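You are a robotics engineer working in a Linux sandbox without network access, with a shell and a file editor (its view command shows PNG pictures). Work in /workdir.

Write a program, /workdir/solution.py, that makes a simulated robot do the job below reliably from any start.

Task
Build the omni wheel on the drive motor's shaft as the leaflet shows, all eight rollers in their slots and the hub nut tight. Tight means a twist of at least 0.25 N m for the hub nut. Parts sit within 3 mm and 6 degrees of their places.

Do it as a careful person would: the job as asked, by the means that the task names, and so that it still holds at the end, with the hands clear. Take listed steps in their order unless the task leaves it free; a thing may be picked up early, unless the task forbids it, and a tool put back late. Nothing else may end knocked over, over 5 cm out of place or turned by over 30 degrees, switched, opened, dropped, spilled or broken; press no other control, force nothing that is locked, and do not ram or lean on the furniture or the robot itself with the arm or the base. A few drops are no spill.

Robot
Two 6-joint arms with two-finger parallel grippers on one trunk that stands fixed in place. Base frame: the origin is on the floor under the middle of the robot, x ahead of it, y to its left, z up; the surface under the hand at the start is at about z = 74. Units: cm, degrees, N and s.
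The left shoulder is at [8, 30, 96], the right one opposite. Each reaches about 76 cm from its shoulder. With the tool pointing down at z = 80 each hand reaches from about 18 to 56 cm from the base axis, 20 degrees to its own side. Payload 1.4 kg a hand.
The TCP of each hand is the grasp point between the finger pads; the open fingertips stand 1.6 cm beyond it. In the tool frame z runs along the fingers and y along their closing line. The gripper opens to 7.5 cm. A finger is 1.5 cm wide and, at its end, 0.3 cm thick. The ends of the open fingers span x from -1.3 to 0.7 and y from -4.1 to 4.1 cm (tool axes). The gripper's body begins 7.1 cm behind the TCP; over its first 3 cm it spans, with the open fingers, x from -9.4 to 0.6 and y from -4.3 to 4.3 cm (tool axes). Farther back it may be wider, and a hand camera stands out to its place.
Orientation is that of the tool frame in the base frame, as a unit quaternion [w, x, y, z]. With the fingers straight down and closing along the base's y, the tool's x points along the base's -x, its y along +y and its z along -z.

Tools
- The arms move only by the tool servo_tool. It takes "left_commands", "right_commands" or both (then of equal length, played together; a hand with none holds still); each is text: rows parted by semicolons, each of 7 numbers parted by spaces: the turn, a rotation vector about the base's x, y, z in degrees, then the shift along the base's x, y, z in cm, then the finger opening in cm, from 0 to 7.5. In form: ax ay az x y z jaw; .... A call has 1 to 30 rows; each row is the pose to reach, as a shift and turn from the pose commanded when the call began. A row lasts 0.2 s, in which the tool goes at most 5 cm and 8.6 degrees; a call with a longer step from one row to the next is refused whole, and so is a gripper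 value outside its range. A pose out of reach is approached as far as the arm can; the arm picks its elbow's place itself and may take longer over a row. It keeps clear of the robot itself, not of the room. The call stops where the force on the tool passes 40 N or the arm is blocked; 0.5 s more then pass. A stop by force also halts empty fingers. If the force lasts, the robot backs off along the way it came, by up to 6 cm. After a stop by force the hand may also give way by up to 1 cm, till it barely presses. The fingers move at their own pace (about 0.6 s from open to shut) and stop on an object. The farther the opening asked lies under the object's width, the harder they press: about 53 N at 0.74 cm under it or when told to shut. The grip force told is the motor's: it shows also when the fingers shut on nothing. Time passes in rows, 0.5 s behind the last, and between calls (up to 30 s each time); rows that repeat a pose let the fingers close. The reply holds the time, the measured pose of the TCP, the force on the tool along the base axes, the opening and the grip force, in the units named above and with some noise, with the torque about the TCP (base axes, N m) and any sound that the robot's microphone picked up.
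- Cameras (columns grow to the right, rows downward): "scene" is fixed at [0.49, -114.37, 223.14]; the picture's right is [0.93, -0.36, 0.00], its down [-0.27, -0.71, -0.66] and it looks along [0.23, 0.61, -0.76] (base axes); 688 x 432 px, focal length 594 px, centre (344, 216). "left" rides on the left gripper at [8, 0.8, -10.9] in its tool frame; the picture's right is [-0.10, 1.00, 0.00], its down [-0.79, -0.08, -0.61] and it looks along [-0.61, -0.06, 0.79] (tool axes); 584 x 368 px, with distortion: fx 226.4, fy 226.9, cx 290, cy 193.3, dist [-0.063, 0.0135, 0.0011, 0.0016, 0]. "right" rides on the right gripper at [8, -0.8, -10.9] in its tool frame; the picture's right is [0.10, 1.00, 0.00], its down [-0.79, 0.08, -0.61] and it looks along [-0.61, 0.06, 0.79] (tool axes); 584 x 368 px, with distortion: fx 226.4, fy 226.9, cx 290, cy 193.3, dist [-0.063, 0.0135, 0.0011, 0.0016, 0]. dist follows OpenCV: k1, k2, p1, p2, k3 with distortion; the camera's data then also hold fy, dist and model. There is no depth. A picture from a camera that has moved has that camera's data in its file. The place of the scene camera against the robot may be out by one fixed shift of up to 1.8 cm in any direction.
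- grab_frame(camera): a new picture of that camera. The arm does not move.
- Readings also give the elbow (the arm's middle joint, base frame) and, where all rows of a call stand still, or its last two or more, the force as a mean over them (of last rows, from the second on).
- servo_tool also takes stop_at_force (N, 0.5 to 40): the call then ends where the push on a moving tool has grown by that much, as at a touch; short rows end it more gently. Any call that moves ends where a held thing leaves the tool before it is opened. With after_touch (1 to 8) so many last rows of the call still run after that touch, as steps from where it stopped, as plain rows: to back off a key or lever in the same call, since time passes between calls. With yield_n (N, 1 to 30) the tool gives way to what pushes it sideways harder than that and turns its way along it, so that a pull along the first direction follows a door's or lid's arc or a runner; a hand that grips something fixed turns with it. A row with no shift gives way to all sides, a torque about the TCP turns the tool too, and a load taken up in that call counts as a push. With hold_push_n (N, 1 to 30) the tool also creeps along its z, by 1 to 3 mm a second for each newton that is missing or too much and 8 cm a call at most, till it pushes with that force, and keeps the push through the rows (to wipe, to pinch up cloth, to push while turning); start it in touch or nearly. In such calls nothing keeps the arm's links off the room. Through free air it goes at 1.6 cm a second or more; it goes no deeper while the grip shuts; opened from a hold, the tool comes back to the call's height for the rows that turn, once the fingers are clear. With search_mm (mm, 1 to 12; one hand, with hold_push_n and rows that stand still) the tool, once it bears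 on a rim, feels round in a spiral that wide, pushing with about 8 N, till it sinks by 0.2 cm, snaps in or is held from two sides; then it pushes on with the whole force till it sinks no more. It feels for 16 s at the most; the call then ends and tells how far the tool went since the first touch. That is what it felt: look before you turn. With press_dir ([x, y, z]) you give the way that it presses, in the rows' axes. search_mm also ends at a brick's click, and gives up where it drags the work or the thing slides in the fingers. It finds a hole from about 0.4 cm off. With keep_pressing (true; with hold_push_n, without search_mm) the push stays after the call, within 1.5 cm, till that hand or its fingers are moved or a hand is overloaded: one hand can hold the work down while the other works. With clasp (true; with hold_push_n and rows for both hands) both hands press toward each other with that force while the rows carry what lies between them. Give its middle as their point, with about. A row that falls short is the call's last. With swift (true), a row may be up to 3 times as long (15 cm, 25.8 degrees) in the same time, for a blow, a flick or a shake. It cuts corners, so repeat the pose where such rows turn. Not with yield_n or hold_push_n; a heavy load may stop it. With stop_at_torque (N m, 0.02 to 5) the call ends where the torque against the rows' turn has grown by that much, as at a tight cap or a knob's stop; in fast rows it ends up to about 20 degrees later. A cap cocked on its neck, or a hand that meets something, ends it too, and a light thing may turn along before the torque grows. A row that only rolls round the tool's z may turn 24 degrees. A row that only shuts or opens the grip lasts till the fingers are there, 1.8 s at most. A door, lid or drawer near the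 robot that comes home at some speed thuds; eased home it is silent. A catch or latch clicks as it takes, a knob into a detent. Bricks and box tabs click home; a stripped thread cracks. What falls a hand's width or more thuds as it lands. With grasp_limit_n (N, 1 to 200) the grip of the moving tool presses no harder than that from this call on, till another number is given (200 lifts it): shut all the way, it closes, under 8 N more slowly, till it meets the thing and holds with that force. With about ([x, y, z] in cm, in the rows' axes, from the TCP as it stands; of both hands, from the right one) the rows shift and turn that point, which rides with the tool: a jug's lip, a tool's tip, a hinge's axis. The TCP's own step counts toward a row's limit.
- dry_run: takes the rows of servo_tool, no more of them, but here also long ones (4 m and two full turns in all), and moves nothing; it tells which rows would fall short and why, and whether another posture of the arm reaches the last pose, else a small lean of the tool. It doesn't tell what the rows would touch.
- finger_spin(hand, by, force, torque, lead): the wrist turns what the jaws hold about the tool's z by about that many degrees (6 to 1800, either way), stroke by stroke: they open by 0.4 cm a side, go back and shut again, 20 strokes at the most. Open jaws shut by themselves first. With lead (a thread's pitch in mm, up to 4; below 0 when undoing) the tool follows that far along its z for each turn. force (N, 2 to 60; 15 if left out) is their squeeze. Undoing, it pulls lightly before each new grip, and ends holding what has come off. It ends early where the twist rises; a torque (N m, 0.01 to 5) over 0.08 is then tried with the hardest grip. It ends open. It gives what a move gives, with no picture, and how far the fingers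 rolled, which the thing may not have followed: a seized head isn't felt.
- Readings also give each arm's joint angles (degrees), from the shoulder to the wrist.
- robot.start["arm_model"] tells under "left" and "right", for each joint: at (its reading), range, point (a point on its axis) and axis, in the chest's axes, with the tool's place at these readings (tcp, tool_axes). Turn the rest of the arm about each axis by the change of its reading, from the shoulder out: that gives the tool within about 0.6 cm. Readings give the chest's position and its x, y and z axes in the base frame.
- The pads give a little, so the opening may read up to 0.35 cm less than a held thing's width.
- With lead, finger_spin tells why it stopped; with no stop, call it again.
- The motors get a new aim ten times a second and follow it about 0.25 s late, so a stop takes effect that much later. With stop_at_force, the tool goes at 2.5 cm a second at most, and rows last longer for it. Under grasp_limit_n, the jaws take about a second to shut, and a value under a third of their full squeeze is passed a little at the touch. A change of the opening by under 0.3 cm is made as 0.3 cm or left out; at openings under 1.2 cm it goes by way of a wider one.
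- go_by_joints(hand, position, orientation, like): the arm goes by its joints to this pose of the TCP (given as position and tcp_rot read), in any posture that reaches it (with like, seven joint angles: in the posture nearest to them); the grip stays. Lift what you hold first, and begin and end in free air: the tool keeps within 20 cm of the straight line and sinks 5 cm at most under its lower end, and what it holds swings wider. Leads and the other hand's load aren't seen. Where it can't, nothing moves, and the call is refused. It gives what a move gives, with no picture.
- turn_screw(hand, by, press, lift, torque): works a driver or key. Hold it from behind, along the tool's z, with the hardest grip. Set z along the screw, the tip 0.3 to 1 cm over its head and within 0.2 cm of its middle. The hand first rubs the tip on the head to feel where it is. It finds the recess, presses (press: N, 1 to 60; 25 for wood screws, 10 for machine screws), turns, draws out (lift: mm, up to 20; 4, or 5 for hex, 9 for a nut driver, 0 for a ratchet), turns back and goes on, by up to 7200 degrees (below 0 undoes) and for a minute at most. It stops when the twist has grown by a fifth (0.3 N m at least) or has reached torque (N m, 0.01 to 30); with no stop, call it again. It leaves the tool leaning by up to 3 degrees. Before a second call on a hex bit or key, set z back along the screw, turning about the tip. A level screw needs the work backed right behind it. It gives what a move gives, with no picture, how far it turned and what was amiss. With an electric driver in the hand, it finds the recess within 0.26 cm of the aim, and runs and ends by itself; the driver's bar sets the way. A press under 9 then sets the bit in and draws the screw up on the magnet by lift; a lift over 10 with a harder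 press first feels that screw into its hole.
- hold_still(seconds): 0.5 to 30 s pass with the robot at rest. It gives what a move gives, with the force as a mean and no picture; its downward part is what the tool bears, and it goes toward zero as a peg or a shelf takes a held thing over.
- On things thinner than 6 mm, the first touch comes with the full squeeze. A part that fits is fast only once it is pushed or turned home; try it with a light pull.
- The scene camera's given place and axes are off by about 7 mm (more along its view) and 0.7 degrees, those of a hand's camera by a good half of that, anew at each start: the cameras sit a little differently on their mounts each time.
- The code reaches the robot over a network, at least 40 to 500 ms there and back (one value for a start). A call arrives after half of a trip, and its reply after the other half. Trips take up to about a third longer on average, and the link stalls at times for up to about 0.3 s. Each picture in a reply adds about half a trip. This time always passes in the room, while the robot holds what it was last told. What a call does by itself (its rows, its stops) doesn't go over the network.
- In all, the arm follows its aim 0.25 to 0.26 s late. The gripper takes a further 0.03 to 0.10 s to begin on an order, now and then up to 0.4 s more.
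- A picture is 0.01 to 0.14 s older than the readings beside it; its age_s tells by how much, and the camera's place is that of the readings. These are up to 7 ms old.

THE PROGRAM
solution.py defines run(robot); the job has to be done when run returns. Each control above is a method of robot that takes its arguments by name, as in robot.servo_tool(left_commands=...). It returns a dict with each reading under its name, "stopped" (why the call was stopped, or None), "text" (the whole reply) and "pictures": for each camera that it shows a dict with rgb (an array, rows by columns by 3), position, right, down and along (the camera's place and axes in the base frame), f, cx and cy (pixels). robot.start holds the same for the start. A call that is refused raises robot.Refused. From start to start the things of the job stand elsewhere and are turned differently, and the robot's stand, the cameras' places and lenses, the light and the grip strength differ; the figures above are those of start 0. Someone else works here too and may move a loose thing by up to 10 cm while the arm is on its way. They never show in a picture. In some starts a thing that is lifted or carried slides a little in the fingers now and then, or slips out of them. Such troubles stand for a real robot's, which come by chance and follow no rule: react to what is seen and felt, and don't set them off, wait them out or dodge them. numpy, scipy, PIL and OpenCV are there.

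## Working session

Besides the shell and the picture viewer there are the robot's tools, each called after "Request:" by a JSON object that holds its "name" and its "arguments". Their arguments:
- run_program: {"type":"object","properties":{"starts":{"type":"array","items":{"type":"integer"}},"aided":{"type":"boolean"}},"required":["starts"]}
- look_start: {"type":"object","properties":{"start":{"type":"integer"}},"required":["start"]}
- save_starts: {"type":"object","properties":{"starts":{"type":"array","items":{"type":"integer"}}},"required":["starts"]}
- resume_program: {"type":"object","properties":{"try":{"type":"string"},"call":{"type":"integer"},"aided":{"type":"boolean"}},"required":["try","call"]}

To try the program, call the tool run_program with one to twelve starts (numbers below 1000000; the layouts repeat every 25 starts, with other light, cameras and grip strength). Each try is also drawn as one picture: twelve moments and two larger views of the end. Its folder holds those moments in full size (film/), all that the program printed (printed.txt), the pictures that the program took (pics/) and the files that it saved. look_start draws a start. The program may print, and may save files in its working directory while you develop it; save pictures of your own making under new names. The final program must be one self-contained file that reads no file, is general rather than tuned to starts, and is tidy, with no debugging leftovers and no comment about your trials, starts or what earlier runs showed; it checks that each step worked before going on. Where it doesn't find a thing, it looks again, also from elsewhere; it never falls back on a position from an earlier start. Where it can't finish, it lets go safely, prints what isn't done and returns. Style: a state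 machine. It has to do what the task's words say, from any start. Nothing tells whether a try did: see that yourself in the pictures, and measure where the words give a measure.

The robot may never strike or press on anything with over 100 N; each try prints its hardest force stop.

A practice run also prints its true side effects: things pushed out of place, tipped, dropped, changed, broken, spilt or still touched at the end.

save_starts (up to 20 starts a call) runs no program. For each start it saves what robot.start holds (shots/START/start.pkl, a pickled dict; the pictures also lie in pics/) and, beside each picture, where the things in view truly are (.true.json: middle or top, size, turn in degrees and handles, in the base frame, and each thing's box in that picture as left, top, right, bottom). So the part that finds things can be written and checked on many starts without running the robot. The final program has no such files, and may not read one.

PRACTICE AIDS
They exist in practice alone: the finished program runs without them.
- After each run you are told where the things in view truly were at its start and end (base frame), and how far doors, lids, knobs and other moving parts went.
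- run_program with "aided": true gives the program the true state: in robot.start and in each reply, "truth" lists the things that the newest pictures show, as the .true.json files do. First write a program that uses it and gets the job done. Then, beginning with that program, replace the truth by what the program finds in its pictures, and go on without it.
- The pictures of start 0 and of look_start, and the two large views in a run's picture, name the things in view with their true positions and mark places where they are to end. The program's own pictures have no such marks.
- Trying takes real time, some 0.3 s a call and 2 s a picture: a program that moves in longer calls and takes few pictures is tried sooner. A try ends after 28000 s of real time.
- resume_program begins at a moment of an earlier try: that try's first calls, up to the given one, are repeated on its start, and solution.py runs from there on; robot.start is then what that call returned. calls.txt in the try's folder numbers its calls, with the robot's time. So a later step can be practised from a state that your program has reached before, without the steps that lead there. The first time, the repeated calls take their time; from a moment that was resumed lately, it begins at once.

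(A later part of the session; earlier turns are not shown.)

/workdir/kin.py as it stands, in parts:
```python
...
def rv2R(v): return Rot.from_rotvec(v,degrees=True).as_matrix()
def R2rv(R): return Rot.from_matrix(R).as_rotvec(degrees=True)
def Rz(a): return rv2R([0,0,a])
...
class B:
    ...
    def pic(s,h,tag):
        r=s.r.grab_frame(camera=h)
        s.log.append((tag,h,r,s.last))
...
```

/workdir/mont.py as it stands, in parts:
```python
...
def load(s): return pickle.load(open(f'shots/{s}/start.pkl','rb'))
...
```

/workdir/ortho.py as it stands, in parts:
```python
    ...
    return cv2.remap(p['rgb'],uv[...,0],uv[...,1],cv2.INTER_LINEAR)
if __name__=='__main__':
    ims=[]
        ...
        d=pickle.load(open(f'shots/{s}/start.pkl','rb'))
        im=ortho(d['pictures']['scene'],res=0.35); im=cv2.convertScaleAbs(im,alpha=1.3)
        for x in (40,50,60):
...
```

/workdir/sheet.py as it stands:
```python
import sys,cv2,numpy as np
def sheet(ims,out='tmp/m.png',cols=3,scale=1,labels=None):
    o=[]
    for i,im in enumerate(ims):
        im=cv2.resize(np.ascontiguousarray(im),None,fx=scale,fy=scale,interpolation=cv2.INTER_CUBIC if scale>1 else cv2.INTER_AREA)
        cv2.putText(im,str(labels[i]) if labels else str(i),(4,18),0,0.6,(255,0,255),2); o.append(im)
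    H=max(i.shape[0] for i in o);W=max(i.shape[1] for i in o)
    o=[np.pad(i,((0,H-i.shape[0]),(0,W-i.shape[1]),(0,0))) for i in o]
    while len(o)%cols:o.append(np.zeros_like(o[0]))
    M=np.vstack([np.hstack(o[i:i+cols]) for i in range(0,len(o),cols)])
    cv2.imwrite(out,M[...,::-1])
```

View /workdir/tmp/m.png

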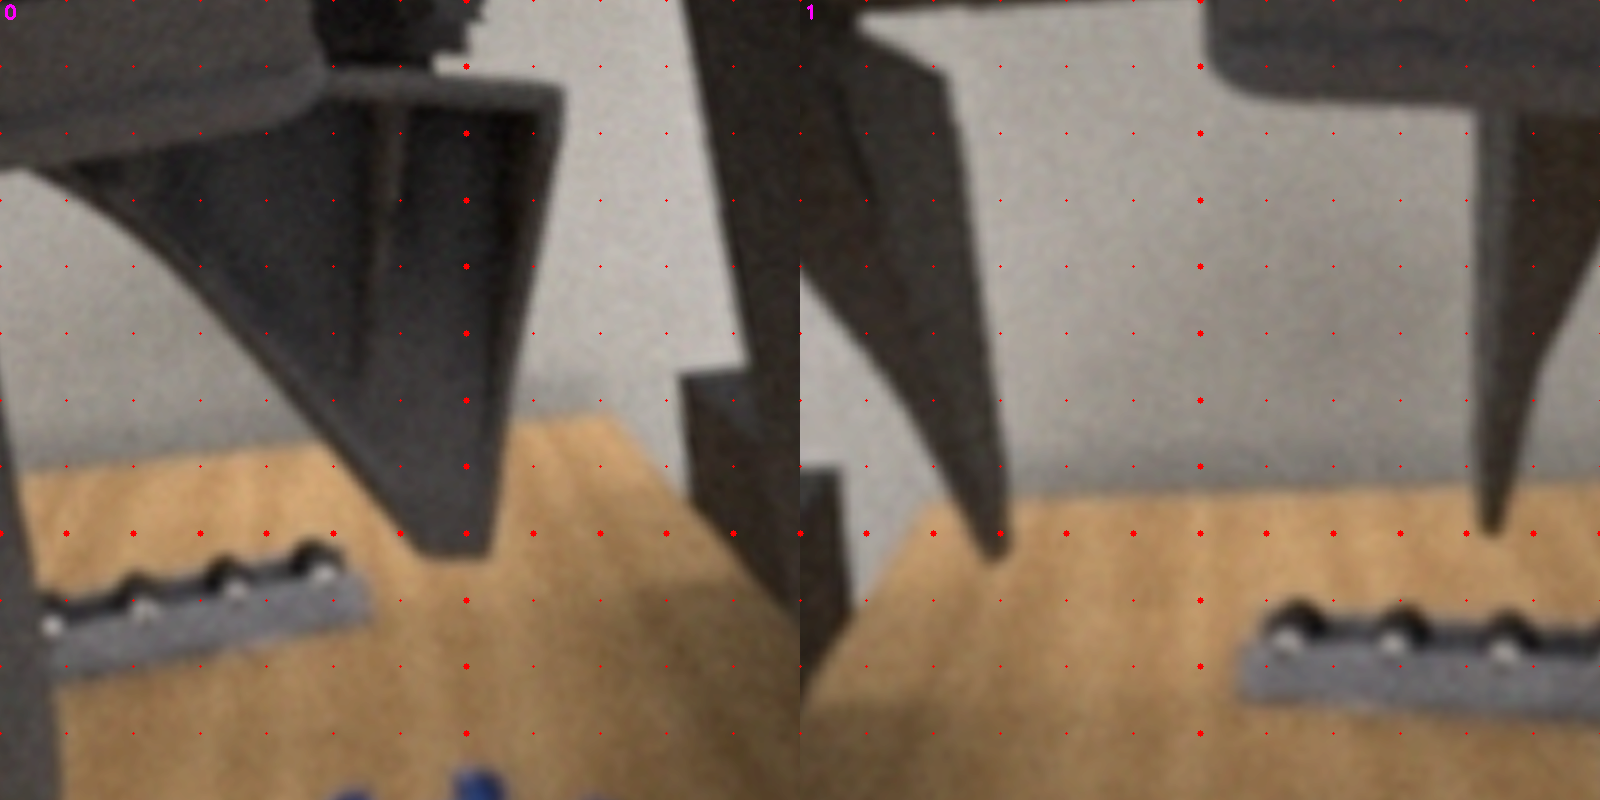

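```bash
cd /workdir; cat > vis.py <<'E'
import numpy as np, cv2
from scipy.spatial import ConvexHull
from scipy.ndimage import map_coordinates, gaussian_filter1d
from kin import *
def T_(R=np.eye(3),t=(0,0,0)):
    T=np.eye(4);T[:3,:3]=R;T[:3,3]=t;return T
def inv(T): return T_(T[:3,:3].T,-T[:3,:3].T@T[:3,3])
def app(T,X): return np.asarray(X)@T[:3,:3].T+T[:3,3]
def unit(v): return v/np.maximum(np.linalg.norm(v,axis=-1,keepdims=True),1e-9)
class Pic:
    def __init__(s,p):
        s.rgb=p['rgb'].astype(np.float32); s.f=np.array([p['f'],p.get('fy',p['f'])]); s.c=np.array([p['cx'],p['cy']])
        s.k=np.array(p.get('dist',np.zeros(5)),float)
        s.T=T_(Rot.from_matrix(np.array([p['right'],p['down'],p['along']]).T).as_matrix(),p['position'])
    def proj(s,X):
        z=np.maximum(X[...,2],0.3);x=X[...,0]/z;y=X[...,1]/z
        k1,k2,p1,p2,_=s.k; r2=np.minimum(x*x+y*y,4); g=1+k1*r2+k2*r2*r2
        return np.stack([x*g+2*p1*x*y+p2*(r2+2*x*x),y*g+p1*(r2+2*y*y)+2*p2*x*y],-1)*s.f+s.c
    def rays(s,uv):
        K=np.array([[s.f[0],0,s.c[0]],[0,s.f[1],s.c[1]],[0,0,1]])
        xy=cv2.undistortPoints(np.asarray(uv,np.float64).reshape(-1,1,2),K,s.k).reshape(-1,2)
        return unit(np.c_[xy,np.ones(len(xy))])
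def prism(poly,z0,z1): return np.array([[x,y,z] for z in (z0,z1) for x,y in poly])
def box(x0,x1,y0,y1,z0,z1): return prism([(x0,y0),(x1,y0),(x1,y1),(x0,y1)],z0,z1)
def lathe(prof,n=32): return np.array([[r*np.cos(a),r*np.sin(a),z] for r,z in prof for a in np.arange(n)*2*np.pi/n])
def turned(V,deg): return V@Rz(deg).T
class Model:
    def __init__(s,solids,step=0.2):
        s.V=np.vstack([v for v,m in solids]); s.planes=[]; s.mat=np.array([m for v,m in solids]); s.ball=[]
        E=[];off=0
        for k,(v,m) in enumerate(solids):
            h=ConvexHull(v); eq=h.equations; s.planes.append(eq[np.unique(eq.round(4)+0.0,axis=0,return_index=True)[1]])
            c=v.mean(0); s.ball.append([*c,np.linalg.norm(v-c,axis=1).max()])
            for i,(tri,nb) in enumerate(zip(h.simplices,h.neighbors)):
                for j in range(3):
                    if nb[j]>i and eq[i,:3]@eq[nb[j],:3]<0.99995:
                        a,b=tri[(j+1)%3],tri[(j+2)%3]; L=np.linalg.norm(v[a]-v[b]); n=max(1,int(round(L/step)))
                        E+=[(a+off,b+off,(f+.5)/n,k,*eq[i,:3],*eq[nb[j],:3]) for f in range(n)]
            off+=len(v)
        s.ball=np.array(s.ball);E=np.array(E); a,b,f=E[:,0].astype(int),E[:,1].astype(int),E[:,2:3]
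        P=s.V[a]*(1-f)+s.V[b]*f; D=unit(s.V[b]-s.V[a]); n1,n2=E[:,4:7],E[:,7:10]
        smooth=(n1*n2).sum(1)>0.9
        e2=np.cross(D,n1); ang=(np.arange(16)+.37)*np.pi/8
        ring=P[:,None]+0.012*(np.cos(ang)[:,None]*n1[:,None]+np.sin(ang)[:,None]*e2[:,None])
        fill=s.inside(ring.reshape(-1,3)).reshape(len(P),16).sum(1)
        keep=np.where(smooth,fill<=8,(fill<=7)|((fill>=10)&(fill<=14)))
        s.a,s.b,s.fr=a[keep],b[keep],f[keep]
        s.P,s.D,s.n1,s.n2,s.smooth,s.solid=P[keep],D[keep],n1[keep],n2[keep],smooth[keep],E[keep,3].astype(int)
    def inside(s,X):
        out=np.zeros(len(X),bool)
        for pl,b in zip(s.planes,s.ball):
            i=np.flatnonzero(((X-b[:3])**2).sum(1)<(b[3]+.01)**2)
            out[i]|=(X[i]@pl[:,:3].T+pl[:,3]).max(1)<1e-4
        return out
    def cast(s,o,d):
        t=np.full(len(d),np.inf); k=np.full(len(d),-1); nrm=np.zeros((len(d),3))
        c=s.ball[:,:3]-o; near=(c*c).sum(1)-(d@c.T)**2<s.ball[:,3]**2
        for j in np.flatnonzero(near.any(0)):
            i=np.flatnonzero(near[:,j]); pl=s.planes[j]
            den=d[i]@pl[:,:3].T; den[np.abs(den)<1e-9]=1e-9; tt=-(pl[:,:3]@o+pl[:,3])/den
            ent=np.where(den<0,tt,-np.inf); f=ent.argmax(1); t0=ent[np.arange(len(i)),f]; t1=np.where(den>0,tt,np.inf).min(1)
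            ok=(t0<t1)&(t0>0)&(t0<t[i]); i=i[ok]; t[i]=t0[ok]; k[i]=j; nrm[i]=pl[f[ok],:3]
        return t,k,nrm
    def visible(s,pic,T):
        o=inv(T)[:3,3]; v=s.P-o; L=np.linalg.norm(v,axis=1); v=v/L[:,None]
        f1,f2=(s.n1*v).sum(1)<0,(s.n2*v).sum(1)<0
        X=app(T,s.P); uv=pic.proj(X); H,W=pic.rgb.shape[:2]
        i=np.flatnonzero(np.where(s.smooth,f1!=f2,f1|f2)&(X[:,2]>2)&(uv>3).all(1)&(uv<[W-4,H-4]).all(1))
        if len(i)==0: return None
        i=i[s.cast(o,v[i])[0]>L[i]-np.where(s.smooth[i],0.6,0.08)]
        if len(i)==0: return None
        tg=pic.proj(X[i]+0.01*s.D[i]@T[:3,:3].T)-uv[i]; n=unit(tg[:,::-1]*[1,-1])
        side=[s.cast(o,pic.rays(uv[i]+g*n)@T[:3,:3]) for g in (-1.2,1.2)]
        flip=side[1][0]<side[0][0]; n[flip]*=-1
        m=[np.where(sd[1]>=0,s.mat[sd[1]],'') for sd in side]
        m_in,m_out=np.where(flip,m[1],m[0]),np.where(flip,m[0],m[1])
        real=(m_in!='')&((m_in!=m_out)|((side[0][2]*side[1][2]).sum(1)<0.8))
        return i[real],n[real],m_in[real],m_out[real]
def draw(pic,items,scale=3,alpha=1.5):
    im=cv2.resize(cv2.convertScaleAbs(pic.rgb,alpha=alpha),None,fx=scale,fy=scale,interpolation=cv2.INTER_CUBIC)
    for M,T in items:
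        vis=M.visible(pic,T)
        if vis is None: continue
        i,n,mi,mo=vis
        for u,a,b in zip(pic.proj(app(T,M.P[i])),mi,mo):
            cv2.circle(im,tuple(int(round(x*8)) for x in (u+.5)*scale-.5),8,(255,0,0) if a!=b else (0,255,0),-1,cv2.LINE_AA,3)
    return im
def feature(pic,m):
    R,G,B=np.moveaxis(pic.rgb,2,0)+4
    S=R+G+B
    if m=='blue': return (B-R)/100
    if m=='yellow': return (G-1.6*B)/70
    if m=='red': return (R-2*G)/100
    if m=='dark': return -S/250
    if m=='gray': return (1.0*B-0.75*R)/40
    return S/200
def measure(pic,M,T,rng,inner):
    vis=M.visible(pic,T)
    if vis is None: return None
    i,n,mi,mo=vis; uv=pic.proj(app(T,M.P[i])); ss=np.arange(-rng-2,rng+2.01,0.5)
    pts=uv[:,None]+ss[:,None]*n[:,None]; g=np.zeros(pts.shape[:2]); tg=n[:,::-1]*[1,-1]
    def prof(F,k): return gaussian_filter1d(sum(map_coordinates(F,np.moveaxis(pts[k]+o*tg[k][:,None],2,0)[::-1],order=1,mode='nearest') for o in(-1,0,1))/3,1.2,axis=1,order=1)*2
    for m in set(mi):
        k=(mi==m)&(mo!=m); g[k]=-prof(feature(pic,m),k)
    k=mi==mo
    if inner: g[k]=np.abs(prof(np.log(pic.rgb.sum(2)+15),k))
    sc=g*np.exp(-0.5*(ss/rng)**2); sc[:,:4]=sc[:,-4:]=-1
    j=np.clip(sc.argmax(1),1,len(ss)-2); r=np.arange(len(j)); a,b,c=g[r,j-1],g[r,j],g[r,j+1]
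    ok=(b>0.05)&(b>=a)&(b>=c); d=ss[j]+0.25*(a-c)/np.minimum(a-2*b+c,-1e-6)
    return i[ok],n[ok],(uv+d[:,None]*n)[ok],(mi!=mo)[ok],b[ok]
def step(T,x): return T_(rv2R(x[:3])@T[:3,:3],T[:3,3]+x[3:6])
def fit(pic,M,T,rngs=(12,8,5,3,2,2),prior=(4,1.5)):
    T0=T;bias=0
    for rng in rngs:
        ms=measure(pic,M,T,rng,rng<=2)
        if ms is None: return T,0,None
        i,n,uv,sil,st=ms
        res=lambda T:((pic.proj(app(T,M.P[i]))-uv)*n).sum(1)
        for it in range(4):
            r=res(T); J=np.stack([(res(step(T,e*1e-2))-r)/1e-2 for e in np.eye(6)]+[sil*1.0],1); r=r+bias*sil
            w=np.minimum(st/0.15,1)/(1+(r/(0.25*rng))**2)/(0.5*rng)**2
            W0=np.r_[[prior[0]**-2]*3,[prior[1]**-2]*3,4]; x0=np.r_[R2rv(T[:3,:3]@T0[:3,:3].T),T[:3,3]-T0[:3,3],bias]
            x=-np.linalg.solve(J.T@(J*w[:,None])+np.diag(W0),J.T@(w*r)+W0*x0); T=step(T,x); bias+=x[6]
    return T,bias,ms
T22=np.tan(np.pi/8);C22=np.cos(np.pi/8)
def half(pts): return [(u,v if v is not None else u*T22) for u,v in pts]
def spokes(p,mat,chan):
    S=[];L=p['Lh'];u0=(L+p['sw']/C22)/T22
    for k in range(8):
        S.append((turned(box(p['rh']-.1,u0/C22+.3,-p['sw'],p['sw'],p.get('z0',0),p['hs']),45*k+22.5),mat))
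        for sg in (1,-1):
            parts=[(u0-.3,p['Ri'],p['hs']),(p['Ri'],p['Rc'],p['hf']),(p['Rc'],p['Ro'],p['ho'])] if chan else [(u0-.3,p['Ro'],p['hs'])]
            for a,b,h in parts: S.append((turned(prism(half([(a,L),(b,L),(b,None),(a,None)]),0,h)*[1,sg,1],45*k),mat))
    return S
def ringsq(r,a,z0,z1,mat):
    arc=[(r*np.cos(t),r*np.sin(t)) for t in np.linspace(-np.pi/4,np.pi/4,11)]
    return [(turned(prism([(a,-a)]+arc+[(a,a)],z0,z1),90*k),mat) for k in range(4)]
def blue(p):
    a,b=p['a'],p['b']
    return spokes(p,'blue',True)+ringsq(p['rh'],a,0,p['hh'],'blue')+[(turned(prism([(a,-a),(b,-b),(b,b),(a,a)],p['hh'],p['H']),90*k),'blue') for k in range(4)]
def cover(p): return spokes(p,'yellow',False)+ringsq(p['rh'],p['a'],0,p['H'],'yellow')
PB=dict(rh=2.2,hh=1.1,b=1.15,H=2.8,a=.62,sw=.3,hs=1.05,Lh=1.7,Ri=5.75,Rc=6.4,Ro=6.65,hf=.5,ho=1.15)
PC=dict(rh=2.2,H=1.8,a=1.2,sw=.3,hs=.7,Lh=1.7,Ro=6.65)
def coarse(pic,M,T,mat,yaws=(0,),shifts=range(-30,31,3)):
    F=cv2.GaussianBlur(feature(pic,mat),(0,0),2.5);best=(-1e9,T)
    for y in yaws:
        Ty=T@T_(Rz(y)); i,n,mi,mo=M.visible(pic,Ty); k=(mi==mat)&(mo!=mat); uv=pic.proj(app(Ty,M.P[i[k]]));n=n[k]
        for du in shifts:
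            for dv in shifts:
                g=lambda o:map_coordinates(F,(uv+[du,dv]+o*n).T[::-1],order=0,mode='nearest')
                sc=(g(-3)-g(3)).mean()
                if sc>best[0]:
                    c=Ty[:3,3];r=pic.rays(pic.proj(c)+[du,dv])[0];rv=np.degrees(np.cross(unit(c),r)); best=(sc,T_(rv2R(rv))@Ty)
    return best[1]
E
cat > cal.py <<'E'
import pickle,sys
from vis import *
from sheet import sheet
from scipy.optimize import least_squares
np.set_printoptions(precision=2,suppress=True,linewidth=200)
def bundle(build,p,pics,Ts,free,iters=4,r0=(8,5,3,2),pw=5):
    p=dict(p)
    for it in range(iters):
        M=Model(build(p)); out=[fit(pc,M,T,r0 if it==0 else (3,2.01,2)) for pc,T in zip(pics,Ts)]; Ts=[o[0] for o in out]
        ms=[measure(pc,M,T,3 if it<iters-2 else 2,True) for pc,T in zip(pics,Ts)]
        def Pts(p): V=np.vstack([v for v,m in build(p)]); return V[M.a]*(1-M.fr)+V[M.b]*M.fr
        P0=Pts(p); dP=np.array([(Pts({**p,k:p[k]+1e-3})-P0)/1e-3 for k in free]); nf=len(free)
        def res(x):
            P=P0+np.tensordot(x[:nf],dP,1); r=[x[:nf]*pw]
            for j,(pc,T,m) in enumerate(zip(pics,Ts,ms)):
                i,n,uv,sil,st=m; r.append(((pc.proj(app(step(T,x[nf+1+6*j:nf+7+6*j]),P[i]))-uv)*n).sum(1)+x[nf]*sil)
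            return np.concatenate(r)
        s=least_squares(res,np.zeros(nf+1+6*len(pics)),loss='cauchy',f_scale=0.5,max_nfev=30)
        for k,d in zip(free,s.x): p[k]+=d
        Ts=[step(T,s.x[nf+1+6*j:nf+7+6*j]) for j,T in enumerate(Ts)]
    print({k:round(float(v),3) for k,v in p.items()},'bias',s.x[nf],'med',np.median(abs(s.fun)))
    return p,Ts
def report(pics,Ts,Tw):
    for pc,T in zip(pics,Ts):
        Tc=Tw@inv(T); print('cam err pos',Tc[:3,3]-pc.T[:3,3],'rot',R2rv(Tc[:3,:3]@pc.T[:3,:3].T))
if __name__=='__main__':
    L=pickle.load(open('runs/005_start6/log.pkl','rb')); g=lambda i:Pic(L[i][2]['pictures'][L[i][1]])
    ims=[]
    for build,P,ids,Tw,mat in [(blue,PB,range(5),T_(Rz(-97),[30.8,22.7,74]),'blue'),(cover,PC,(14,15,16),T_(Rz(-52),[33.8,4.6,74]),'yellow')]:
        pics=[g(i) for i in ids];M=Model(build(P))
        Ts=[fit(pc,M,coarse(pc,M,inv(pc.T)@Tw,mat))[0] for pc in pics]
        p,Ts=bundle(build,P,pics,Ts,[k for k in P if k!='Ro'],6); report(pics,Ts,Tw)
        M=Model(build(p)); ims+=[draw(pc,[(M,T)])[:600,380:1340] for pc,T in list(zip(pics,Ts))[:2]]
    sheet(ims,cols=2)
E
time python3 cal.py
```

```text
{'rh': 2.047, 'hh': 1.169, 'b': 1.307, 'H': 2.816, 'a': 0.717, 'sw': 0.298, 'hs': 1.113, 'Lh': 1.698, 'Ri': 5.745, 'Rc': 6.295, 'Ro': 6.65, 'hf': 0.599, 'ho': 1.122} bias 0.06208686455615674 med 0.13737662937386136
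cam err pos [-0.58 -0.07 -0.46] rot [ 0.39 -0.57 -2.16]
cam err pos [-0.51  0.15 -0.49] rot [ 0.47 -0.04 -1.81]
cam err pos [-0.37  0.02 -0.47] rot [ 0.21  0.11 -1.61]
cam err pos [-0.3   0.4  -0.51] rot [ 1.1 -0.  -1.5]
cam err pos [-0.25  0.45 -0.49] rot [ 1.19  0.25 -1.51]
{'rh': 2.321, 'H': 1.758, 'a': 1.294, 'sw': 0.306, 'hs': 0.784, 'Lh': 1.674, 'Ro': 6.65} bias -0.12867313131538305 med 0.20248531687562038
cam err pos [ 1.32 -0.56  0.58] rot [-4.91  1.78  3.19]
cam err pos [ 0.88 -1.22  0.45] rot [-5.13  1.94  3.02]
cam err pos [ 0.2   0.52 -0.67] rot [-3.4   3.91  5.69]
real	0m7.723s
user	0m10.014s
sys	0m0.341s
```

View /workdir/tmp/m.png

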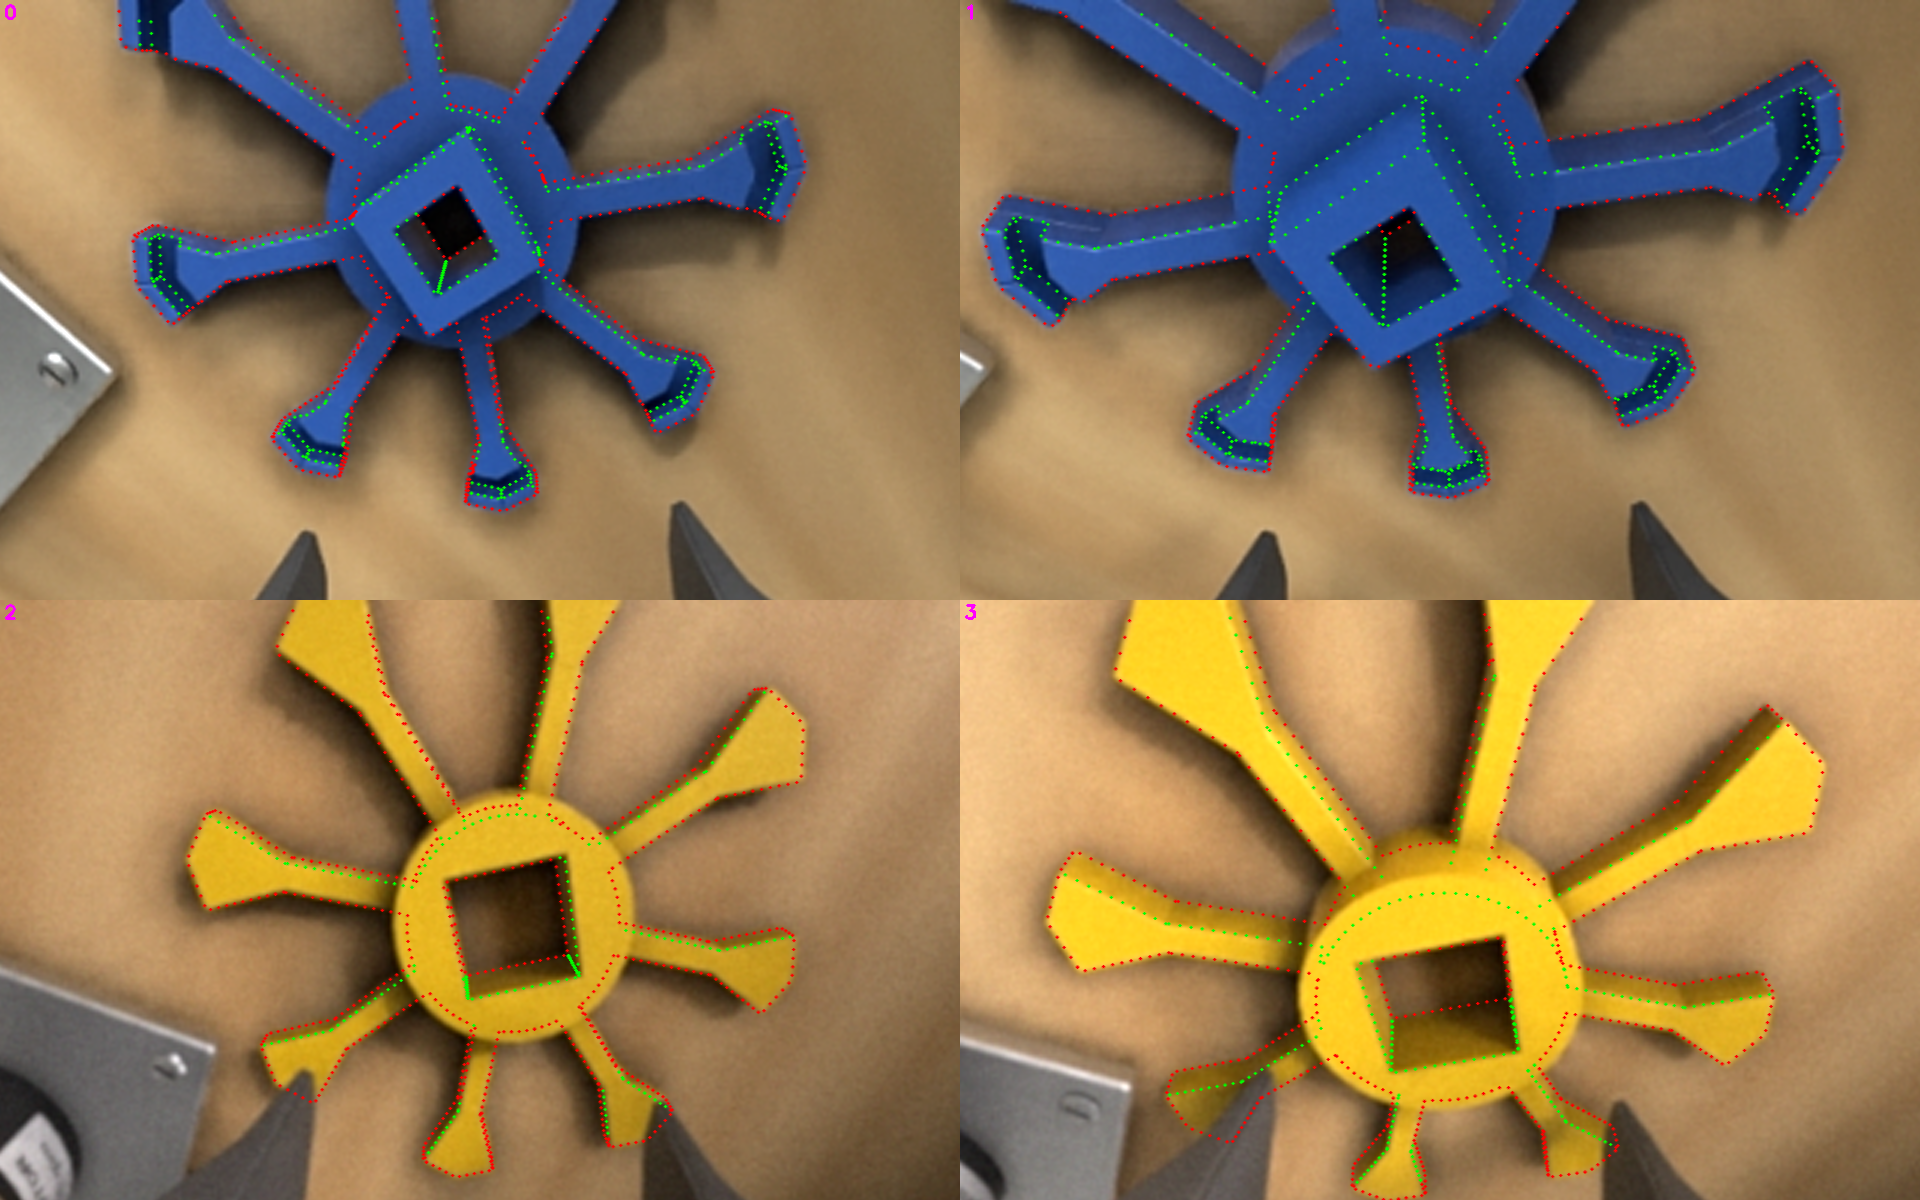

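```bash
cd /workdir; python3 - <<'E'
import pickle,sys
sys.path.insert(0,'/workdir')
from sheet import *
L=pickle.load(open('/workdir/runs/005_start6/log.pkl','rb'))
L4=pickle.load(open('/workdir/runs/004_start3/log.pkl','rb'))
g=lambda L,i:L[i][2]['pictures'][L[i][1]]['rgb']
A=lambda im,a=1.4:cv2.convertScaleAbs(im,alpha=a)
ims=[A(g(L4,7)[15:225,170:340]),A(g(L4,0)[40:210,0:210]).transpose(1,0,2)[:,::-1],A(g(L,12)[0:105,230:315]).repeat(2,0).repeat(2,1),A(g(L,7)[0:170,140:350],1.8).transpose(1,0,2)[:,::-1]]
sheet(ims,'/workdir/tmp/m.png',cols=4,scale=2.8)
E
```

```text
(no output)
```

View /workdir/tmp/m.png

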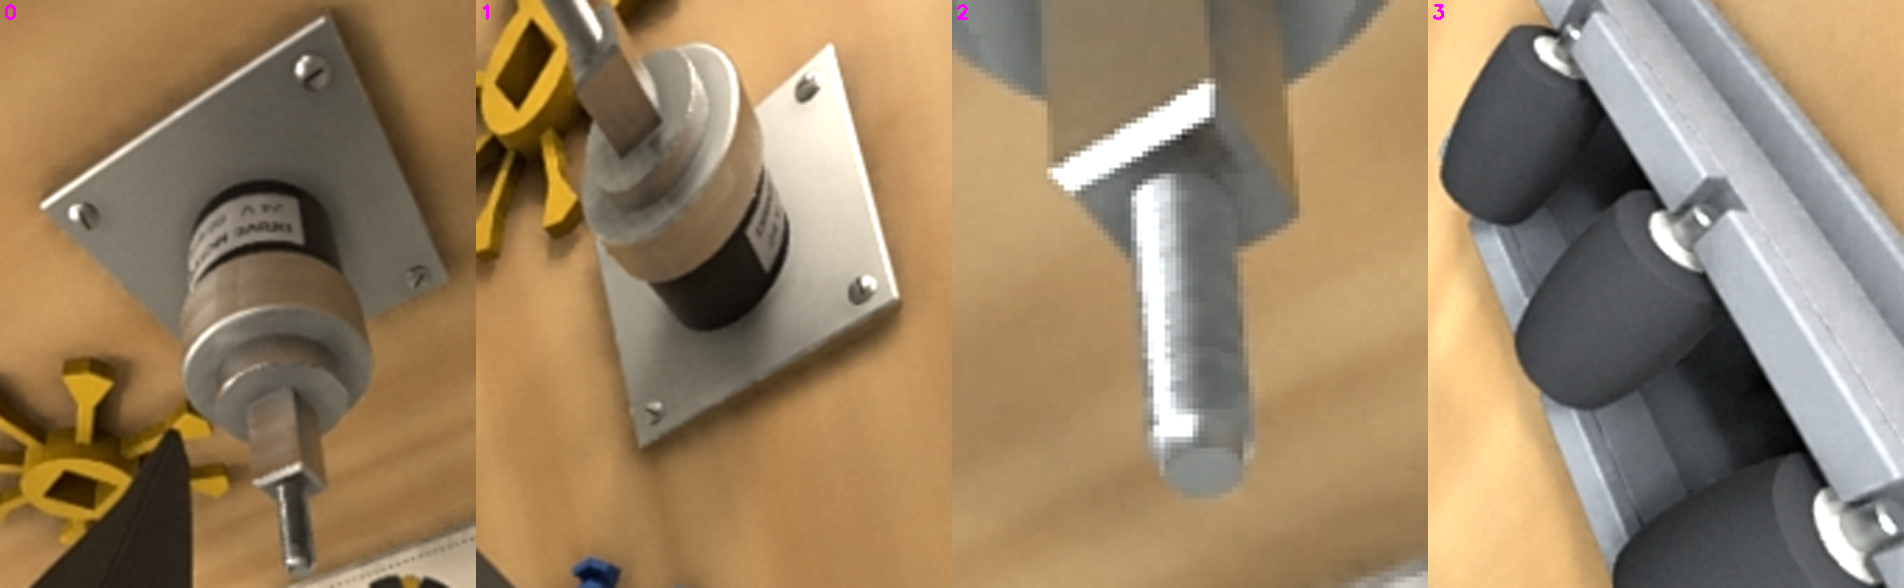

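```bash
cd /workdir; cat >> vis.py <<'E'
def cyl(r,z0,z1,n=32): return lathe([(r,z0),(r,z1)],n)
def sq(a): return [(a,a),(-a,a),(-a,-a),(a,-a)]
def motor(p):
    a=p['a'];c=p['ch']
    return [(box(-p['w'],p['w'],-p['w'],p['w'],0,p['z0']),'gray'),(cyl(p['r1'],p['z0'],p['z1']),'dark'),(cyl(p['r2'],p['z1'],p['z2']),'metal'),(cyl(p['r3'],p['z2'],p['z3']),'metal'),
      (np.vstack([prism(sq(a),p['z3'],p['z4']-c),prism(sq(a-c),p['z4'],p['z4'])[:4]]),'metal'),(lathe([(p['r5'],p['z4']),(p['r5'],p['z5']-.15),(p['r5']-.12,p['z5'])],20),'metal')]
PM=dict(w=5,z0=.5,r1=2.1,z1=4.5,r2=2.3,z2=6.8,r3=1.5,z3=7.6,a=.65,ch=.13,z4=10.2,r5=.38,z5=12.4)
def roller(p,pins=True):
    X=lambda V:V[:,[2,0,1]]
    S=[(X(lathe([(p['r']-(p['r']-p['re'])*f*f,p['L']*f) for f in np.linspace(-1,1,7)],24)),'dark')]
    if pins: S+=[(X(cyl(p['rw'],-p['Lw'],p['Lw'],16)),'white'),(X(cyl(p['rp'],-p['Lp'],p['Lp'],16)),'pin')]
    return S
def cradle(p,rollers=(0,1,2,3)):
    S=[(box(-p['w'],p['w'],-9,9,0,p['z0']),'gray')];ys=(np.arange(4)-1.5)*4.6
    for sg in(1,-1):
        e=[-9]+[y+d for y in ys for d in(-p['n'],p['n'])]+[9]
        S+=[(box(p['x0'],p['x1'],-9,9,p['z0'],p['zn'])*[sg,1,1],'gray')]+[(box(p['x0'],p['x1'],e[i],e[i+1],p['zn'],p['H'])*[sg,1,1],'gray') for i in range(0,10,2)]
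    for k in rollers: S+=[(v+[0,ys[k],p['zr']],m) for v,m in roller(p)]
    return S
PR=dict(r=1.3,re=1.0,L=1.5,rw=.55,Lw=1.6,rp=.25,Lp=2.15,w=3.1,z0=.3,x0=1.7,x1=2.4,zn=1.85,H=2.3,n=.3,zr=2.1)
def nut(p):
    S=[];n=int(p['n'])
    for k in range(n):
        a=np.linspace(-1,1,5); r=p['r']-p['d']*a*a
        S.append((turned(prism([(p['a']*np.cos(t),p['a']*np.sin(t)) for t in(np.pi/n,-np.pi/n)]+list(zip(r*np.cos(a*np.pi/n),r*np.sin(a*np.pi/n))),0,p['H']),360*k/n),'red'))
    return S
PN=dict(n=12,r=2.4,d=.2,a=.4,H=1.75)
E
python3 - <<'E'
import re
s=open('/workdir/vis.py').read()
s=s.replace("PB=dict(rh=2.2,hh=1.1,b=1.15,H=2.8,a=.62,sw=.3,hs=1.05,Lh=1.7,Ri=5.75,Rc=6.4,Ro=6.65,hf=.5,ho=1.15)","PB=dict(rh=2.6,hh=1.2,b=1.3,H=2.8,a=.7,sw=.3,hs=1.1,Lh=1.7,Ri=5.7,Rc=6.3,Ro=6.65,hf=.6,ho=1.1)")
s=s.replace("PC=dict(rh=2.2,H=1.8,a=1.2,sw=.3,hs=.7","PC=dict(rh=2.6,H=1.8,a=1.35,sw=.3,hs=.7")
s=s.replace("    if m=='gray'","    if m in('gray','metal')")
open('/workdir/vis.py','w').write(s)
E
cat > cal2.py <<'E'
from cal import *
L=pickle.load(open('runs/005_start6/log.pkl','rb')); g=lambda i:Pic(L[i][2]['pictures'][L[i][1]])
L4=pickle.load(open('runs/004_start3/log.pkl','rb')); g4=lambda i:Pic(L4[i][2]['pictures'][L4[i][1]])
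ims=[]
for build,P,pics,Tw,mat,fix,yaws in [(blue,PB,[g(i) for i in range(5)],T_(Rz(-97),[30.8,22.7,74]),'blue',['Ro'],[0]),(cover,PC,[g(i) for i in (14,15,16)],T_(Rz(-52),[33.8,4.6,74]),'yellow',['Ro'],[0]),
   (cradle,PR,[g(i) for i in range(5,9)],T_(Rz(-103),[41,47.2,74]),'dark',[],[0]),(nut,PN,[g(17),g(18)],T_(Rz(-131),[49.6,-7.4,74]),'red',['r','n'],range(0,30,5))]:
    M=Model(build(P))
    Ts=[fit(pc,M,coarse(pc,M,inv(pc.T)@Tw,mat,yaws))[0] for pc in pics]
    p,Ts=bundle(build,P,pics,Ts,[k for k in P if k not in fix],6); report(pics,Ts,Tw)
    M=Model(build(p)); ims+=[draw(pc,[(M,T)])[:560,420:1300] for pc,T in list(zip(pics,Ts))[{'blue':slice(1,2),'yellow':slice(1,2),'dark':slice(1,4),'red':slice(1,2)}[mat]]]
sheet(ims,cols=2)
E
time python3 cal2.py
```

```text
{'rh': 2.613, 'hh': 1.169, 'b': 1.307, 'H': 2.816, 'a': 0.716, 'sw': 0.298, 'hs': 1.114, 'Lh': 1.697, 'Ri': 5.745, 'Rc': 6.294, 'Ro': 6.65, 'hf': 0.599, 'ho': 1.123} bias 0.05098474077300262 med 0.13868893225450205
cam err pos [-0.58 -0.07 -0.46] rot [ 0.38 -0.57 -2.16]
cam err pos [-0.51  0.15 -0.49] rot [ 0.47 -0.03 -1.8 ]
cam err pos [-0.37  0.02 -0.48] rot [ 0.2   0.11 -1.61]
cam err pos [-0.3   0.4  -0.51] rot [ 1.09 -0.01 -1.5 ]
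cam err pos [-0.25  0.45 -0.49] rot [ 1.19  0.25 -1.51]
{'rh': 2.635, 'H': 1.754, 'a': 1.294, 'sw': 0.305, 'hs': 0.782, 'Lh': 1.673, 'Ro': 6.65} bias -0.12034153829236566 med 0.20275704480418083
cam err pos [ 1.33 -0.55  0.57] rot [-4.93  1.83  3.2 ]
cam err pos [ 0.87 -1.24  0.45] rot [-5.1   1.92  3.  ]
cam err pos [ 0.21  0.08 -0.64] rot [-2.49  5.13  4.34]
{'r': 1.305, 're': 1.101, 'L': 1.637, 'rw': 0.68, 'Lw': 1.695, 'rp': 0.254, 'Lp': 2.135, 'w': 3.091, 'z0': 0.348, 'x0': 1.728, 'x1': 2.473, 'zn': 1.753, 'H': 2.095, 'n': 0.324, 'zr': 1.88} bias 0.15152820357908833 med 0.1606647586334887
cam err pos [-1.85  0.71 -0.67] rot [-0.48 -0.02 -2.36]
cam err pos [ 0.03  0.21 -0.69] rot [-0.16 -0.08 -2.15]
cam err pos [-0.84 -0.27 -0.66] rot [-0.15  0.31 -5.59]
cam err pos [-0.86 -0.59 -0.62] rot [-0.44  0.07 -5.67]
{'n': 12.0, 'r': 2.4, 'd': 0.184, 'a': 0.356, 'H': 1.709} bias 0.13681856270748388 med 0.23691186737534686
cam err pos [0.75 0.79 1.24] rot [ -2.94   8.13 -14.79]
cam err pos [-0.17  0.21  0.45] rot [ -3.58   6.46 -13.91]
real	0m11.586s
user	0m16.660s
sys	0m0.432s
```

View /workdir/tmp/m.png

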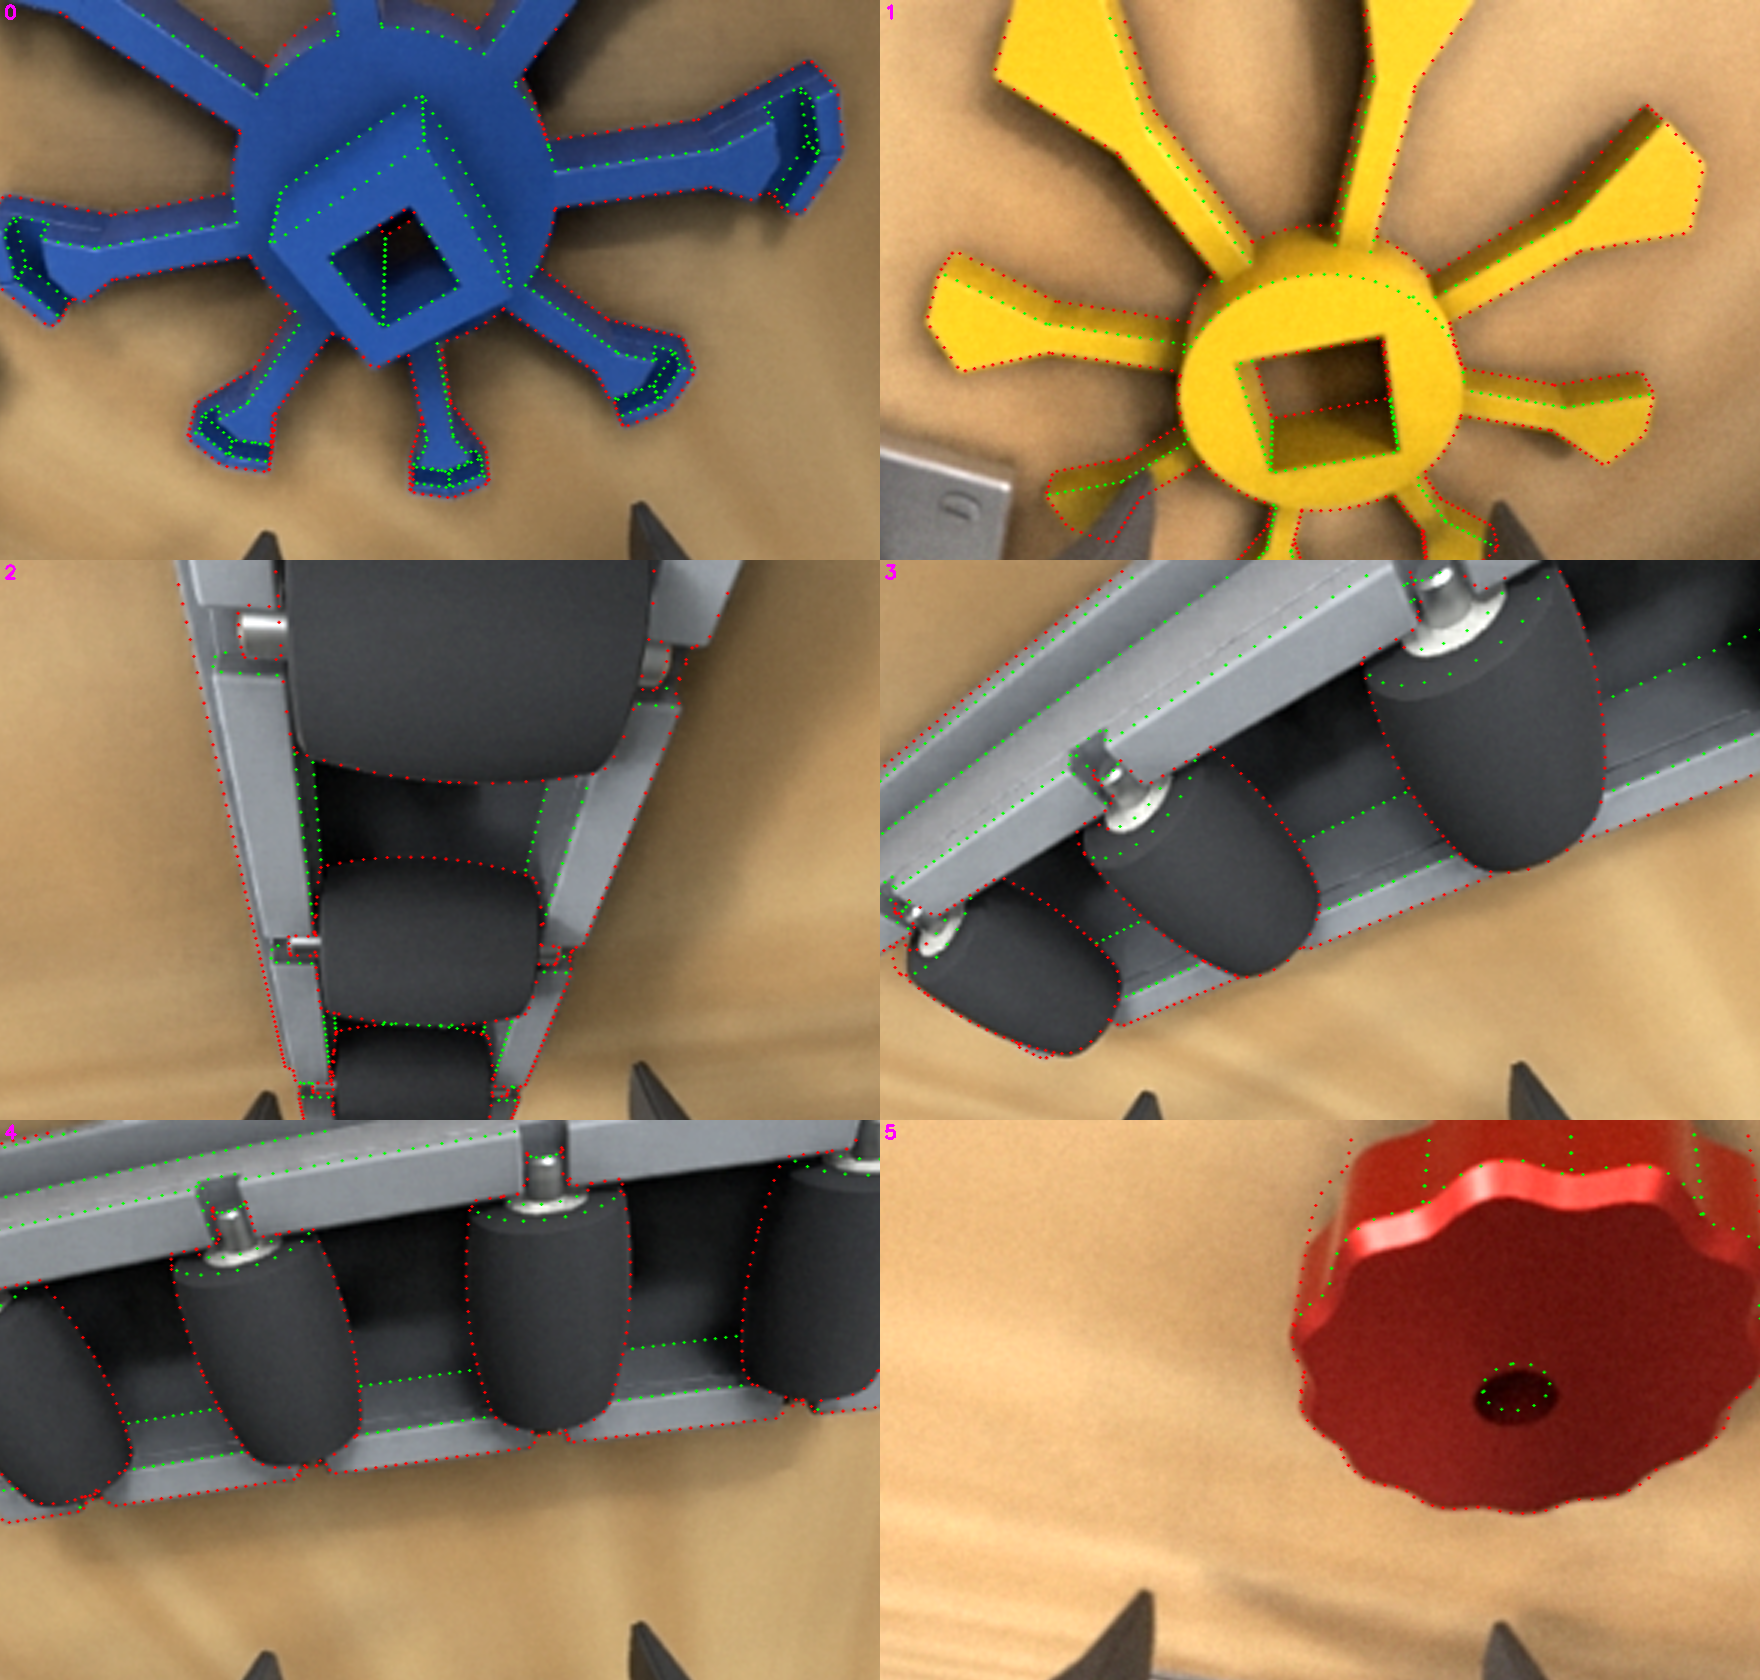

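```bash
cd /workdir; cat > cal3.py <<'E'
from cal import *
L=pickle.load(open('runs/005_start6/log.pkl','rb')); g=lambda i:Pic(L[i][2]['pictures'][L[i][1]])
L4=pickle.load(open('runs/004_start3/log.pkl','rb')); g4=lambda i:Pic(L4[i][2]['pictures'][L4[i][1]])
MB=Model(blue(PB));Tb=T_(Rz(-84),[59.5,25.5,74])
pics=[g4(i) for i in (0,3,6,7,8,9)]
Tcs=[]
for pc in pics:
    T=fit(pc,MB,coarse(pc,MB,inv(pc.T)@Tb,'blue'))[0]; Tcs.append(Tb@inv(T)); report([pc],[T],Tb)
P=dict(PM,z1=5,z2=7.4,z3=8.2,z4=10.8,z5=13.2)
M=Model(motor(P));Tm=T_(Rz(0),[49.8,11,74])
Ts=[fit(pc,M,coarse(pc,M,inv(Tc)@Tm,'gray'),prior=(1,.5))[0] for pc,Tc in zip(pics,Tcs)]
p,Ts=bundle(motor,P,pics,Ts,[k for k in P if k not in ('w','ch')],6,pw=1)
for T,Tc in zip(Ts,Tcs): X=Tc@T;print(X[:3,3],R2rv(X[:3,:3]))
M=Model(motor(p))
ims=[]
for pc,T in zip(pics,Ts):
    c=(pc.proj(app(T,[0,0,8]))*3).astype(int); im=np.pad(draw(pc,[(M,T)]),((400,400),(400,400),(0,0)))
    ims.append(im[c[1]+100:c[1]+700,c[0]+100:c[0]+700])
sheet(ims,cols=3)
E
time python3 cal3.py
```

```text
cam err pos [ 0.   -0.48  0.58] rot [ 4.68 -0.49 -4.05]
cam err pos [ 0.1  -0.55  0.7 ] rot [ 4.66 -0.15 -4.09]
cam err pos [-0.16 -0.5   0.41] rot [ 4.5  -1.85 -4.21]
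cam err pos [-0.31 -0.06  0.45] rot [ 4.96 -1.68 -2.3 ]
cam err pos [-0.13 -0.38  0.67] rot [ 4.32 -2.32 -3.56]
cam err pos [-0.2  -0.24  0.66] rot [ 4.91 -0.93 -3.01]
{'w': 5.0, 'z0': 0.011, 'r1': 2.392, 'z1': 5.969, 'r2': 2.642, 'z2': 7.044, 'r3': 1.739, 'z3': 7.809, 'a': 0.702, 'ch': 0.13, 'z4': 9.955, 'r5': 0.405, 'z5': 12.339} bias -0.16107284774402122 med 0.15240748812803492
[49.45  9.92 74.43] [ 0.19 -0.09 -0.18]
[49.43  9.88 74.49] [ 0.46  0.67 -0.11]
[49.37 10.04 74.6 ] [-0.26 -0.5  -0.32]
[49.4  10.04 74.68] [-0.32 -0.12 -0.45]
[49.39 10.05 74.6 ] [-0.5  -0.56 -0.37]
[49.4   9.96 74.52] [-0.57 -0.31 -0.22]
real	0m6.072s
user	0m9.234s
sys	0m0.215s
```

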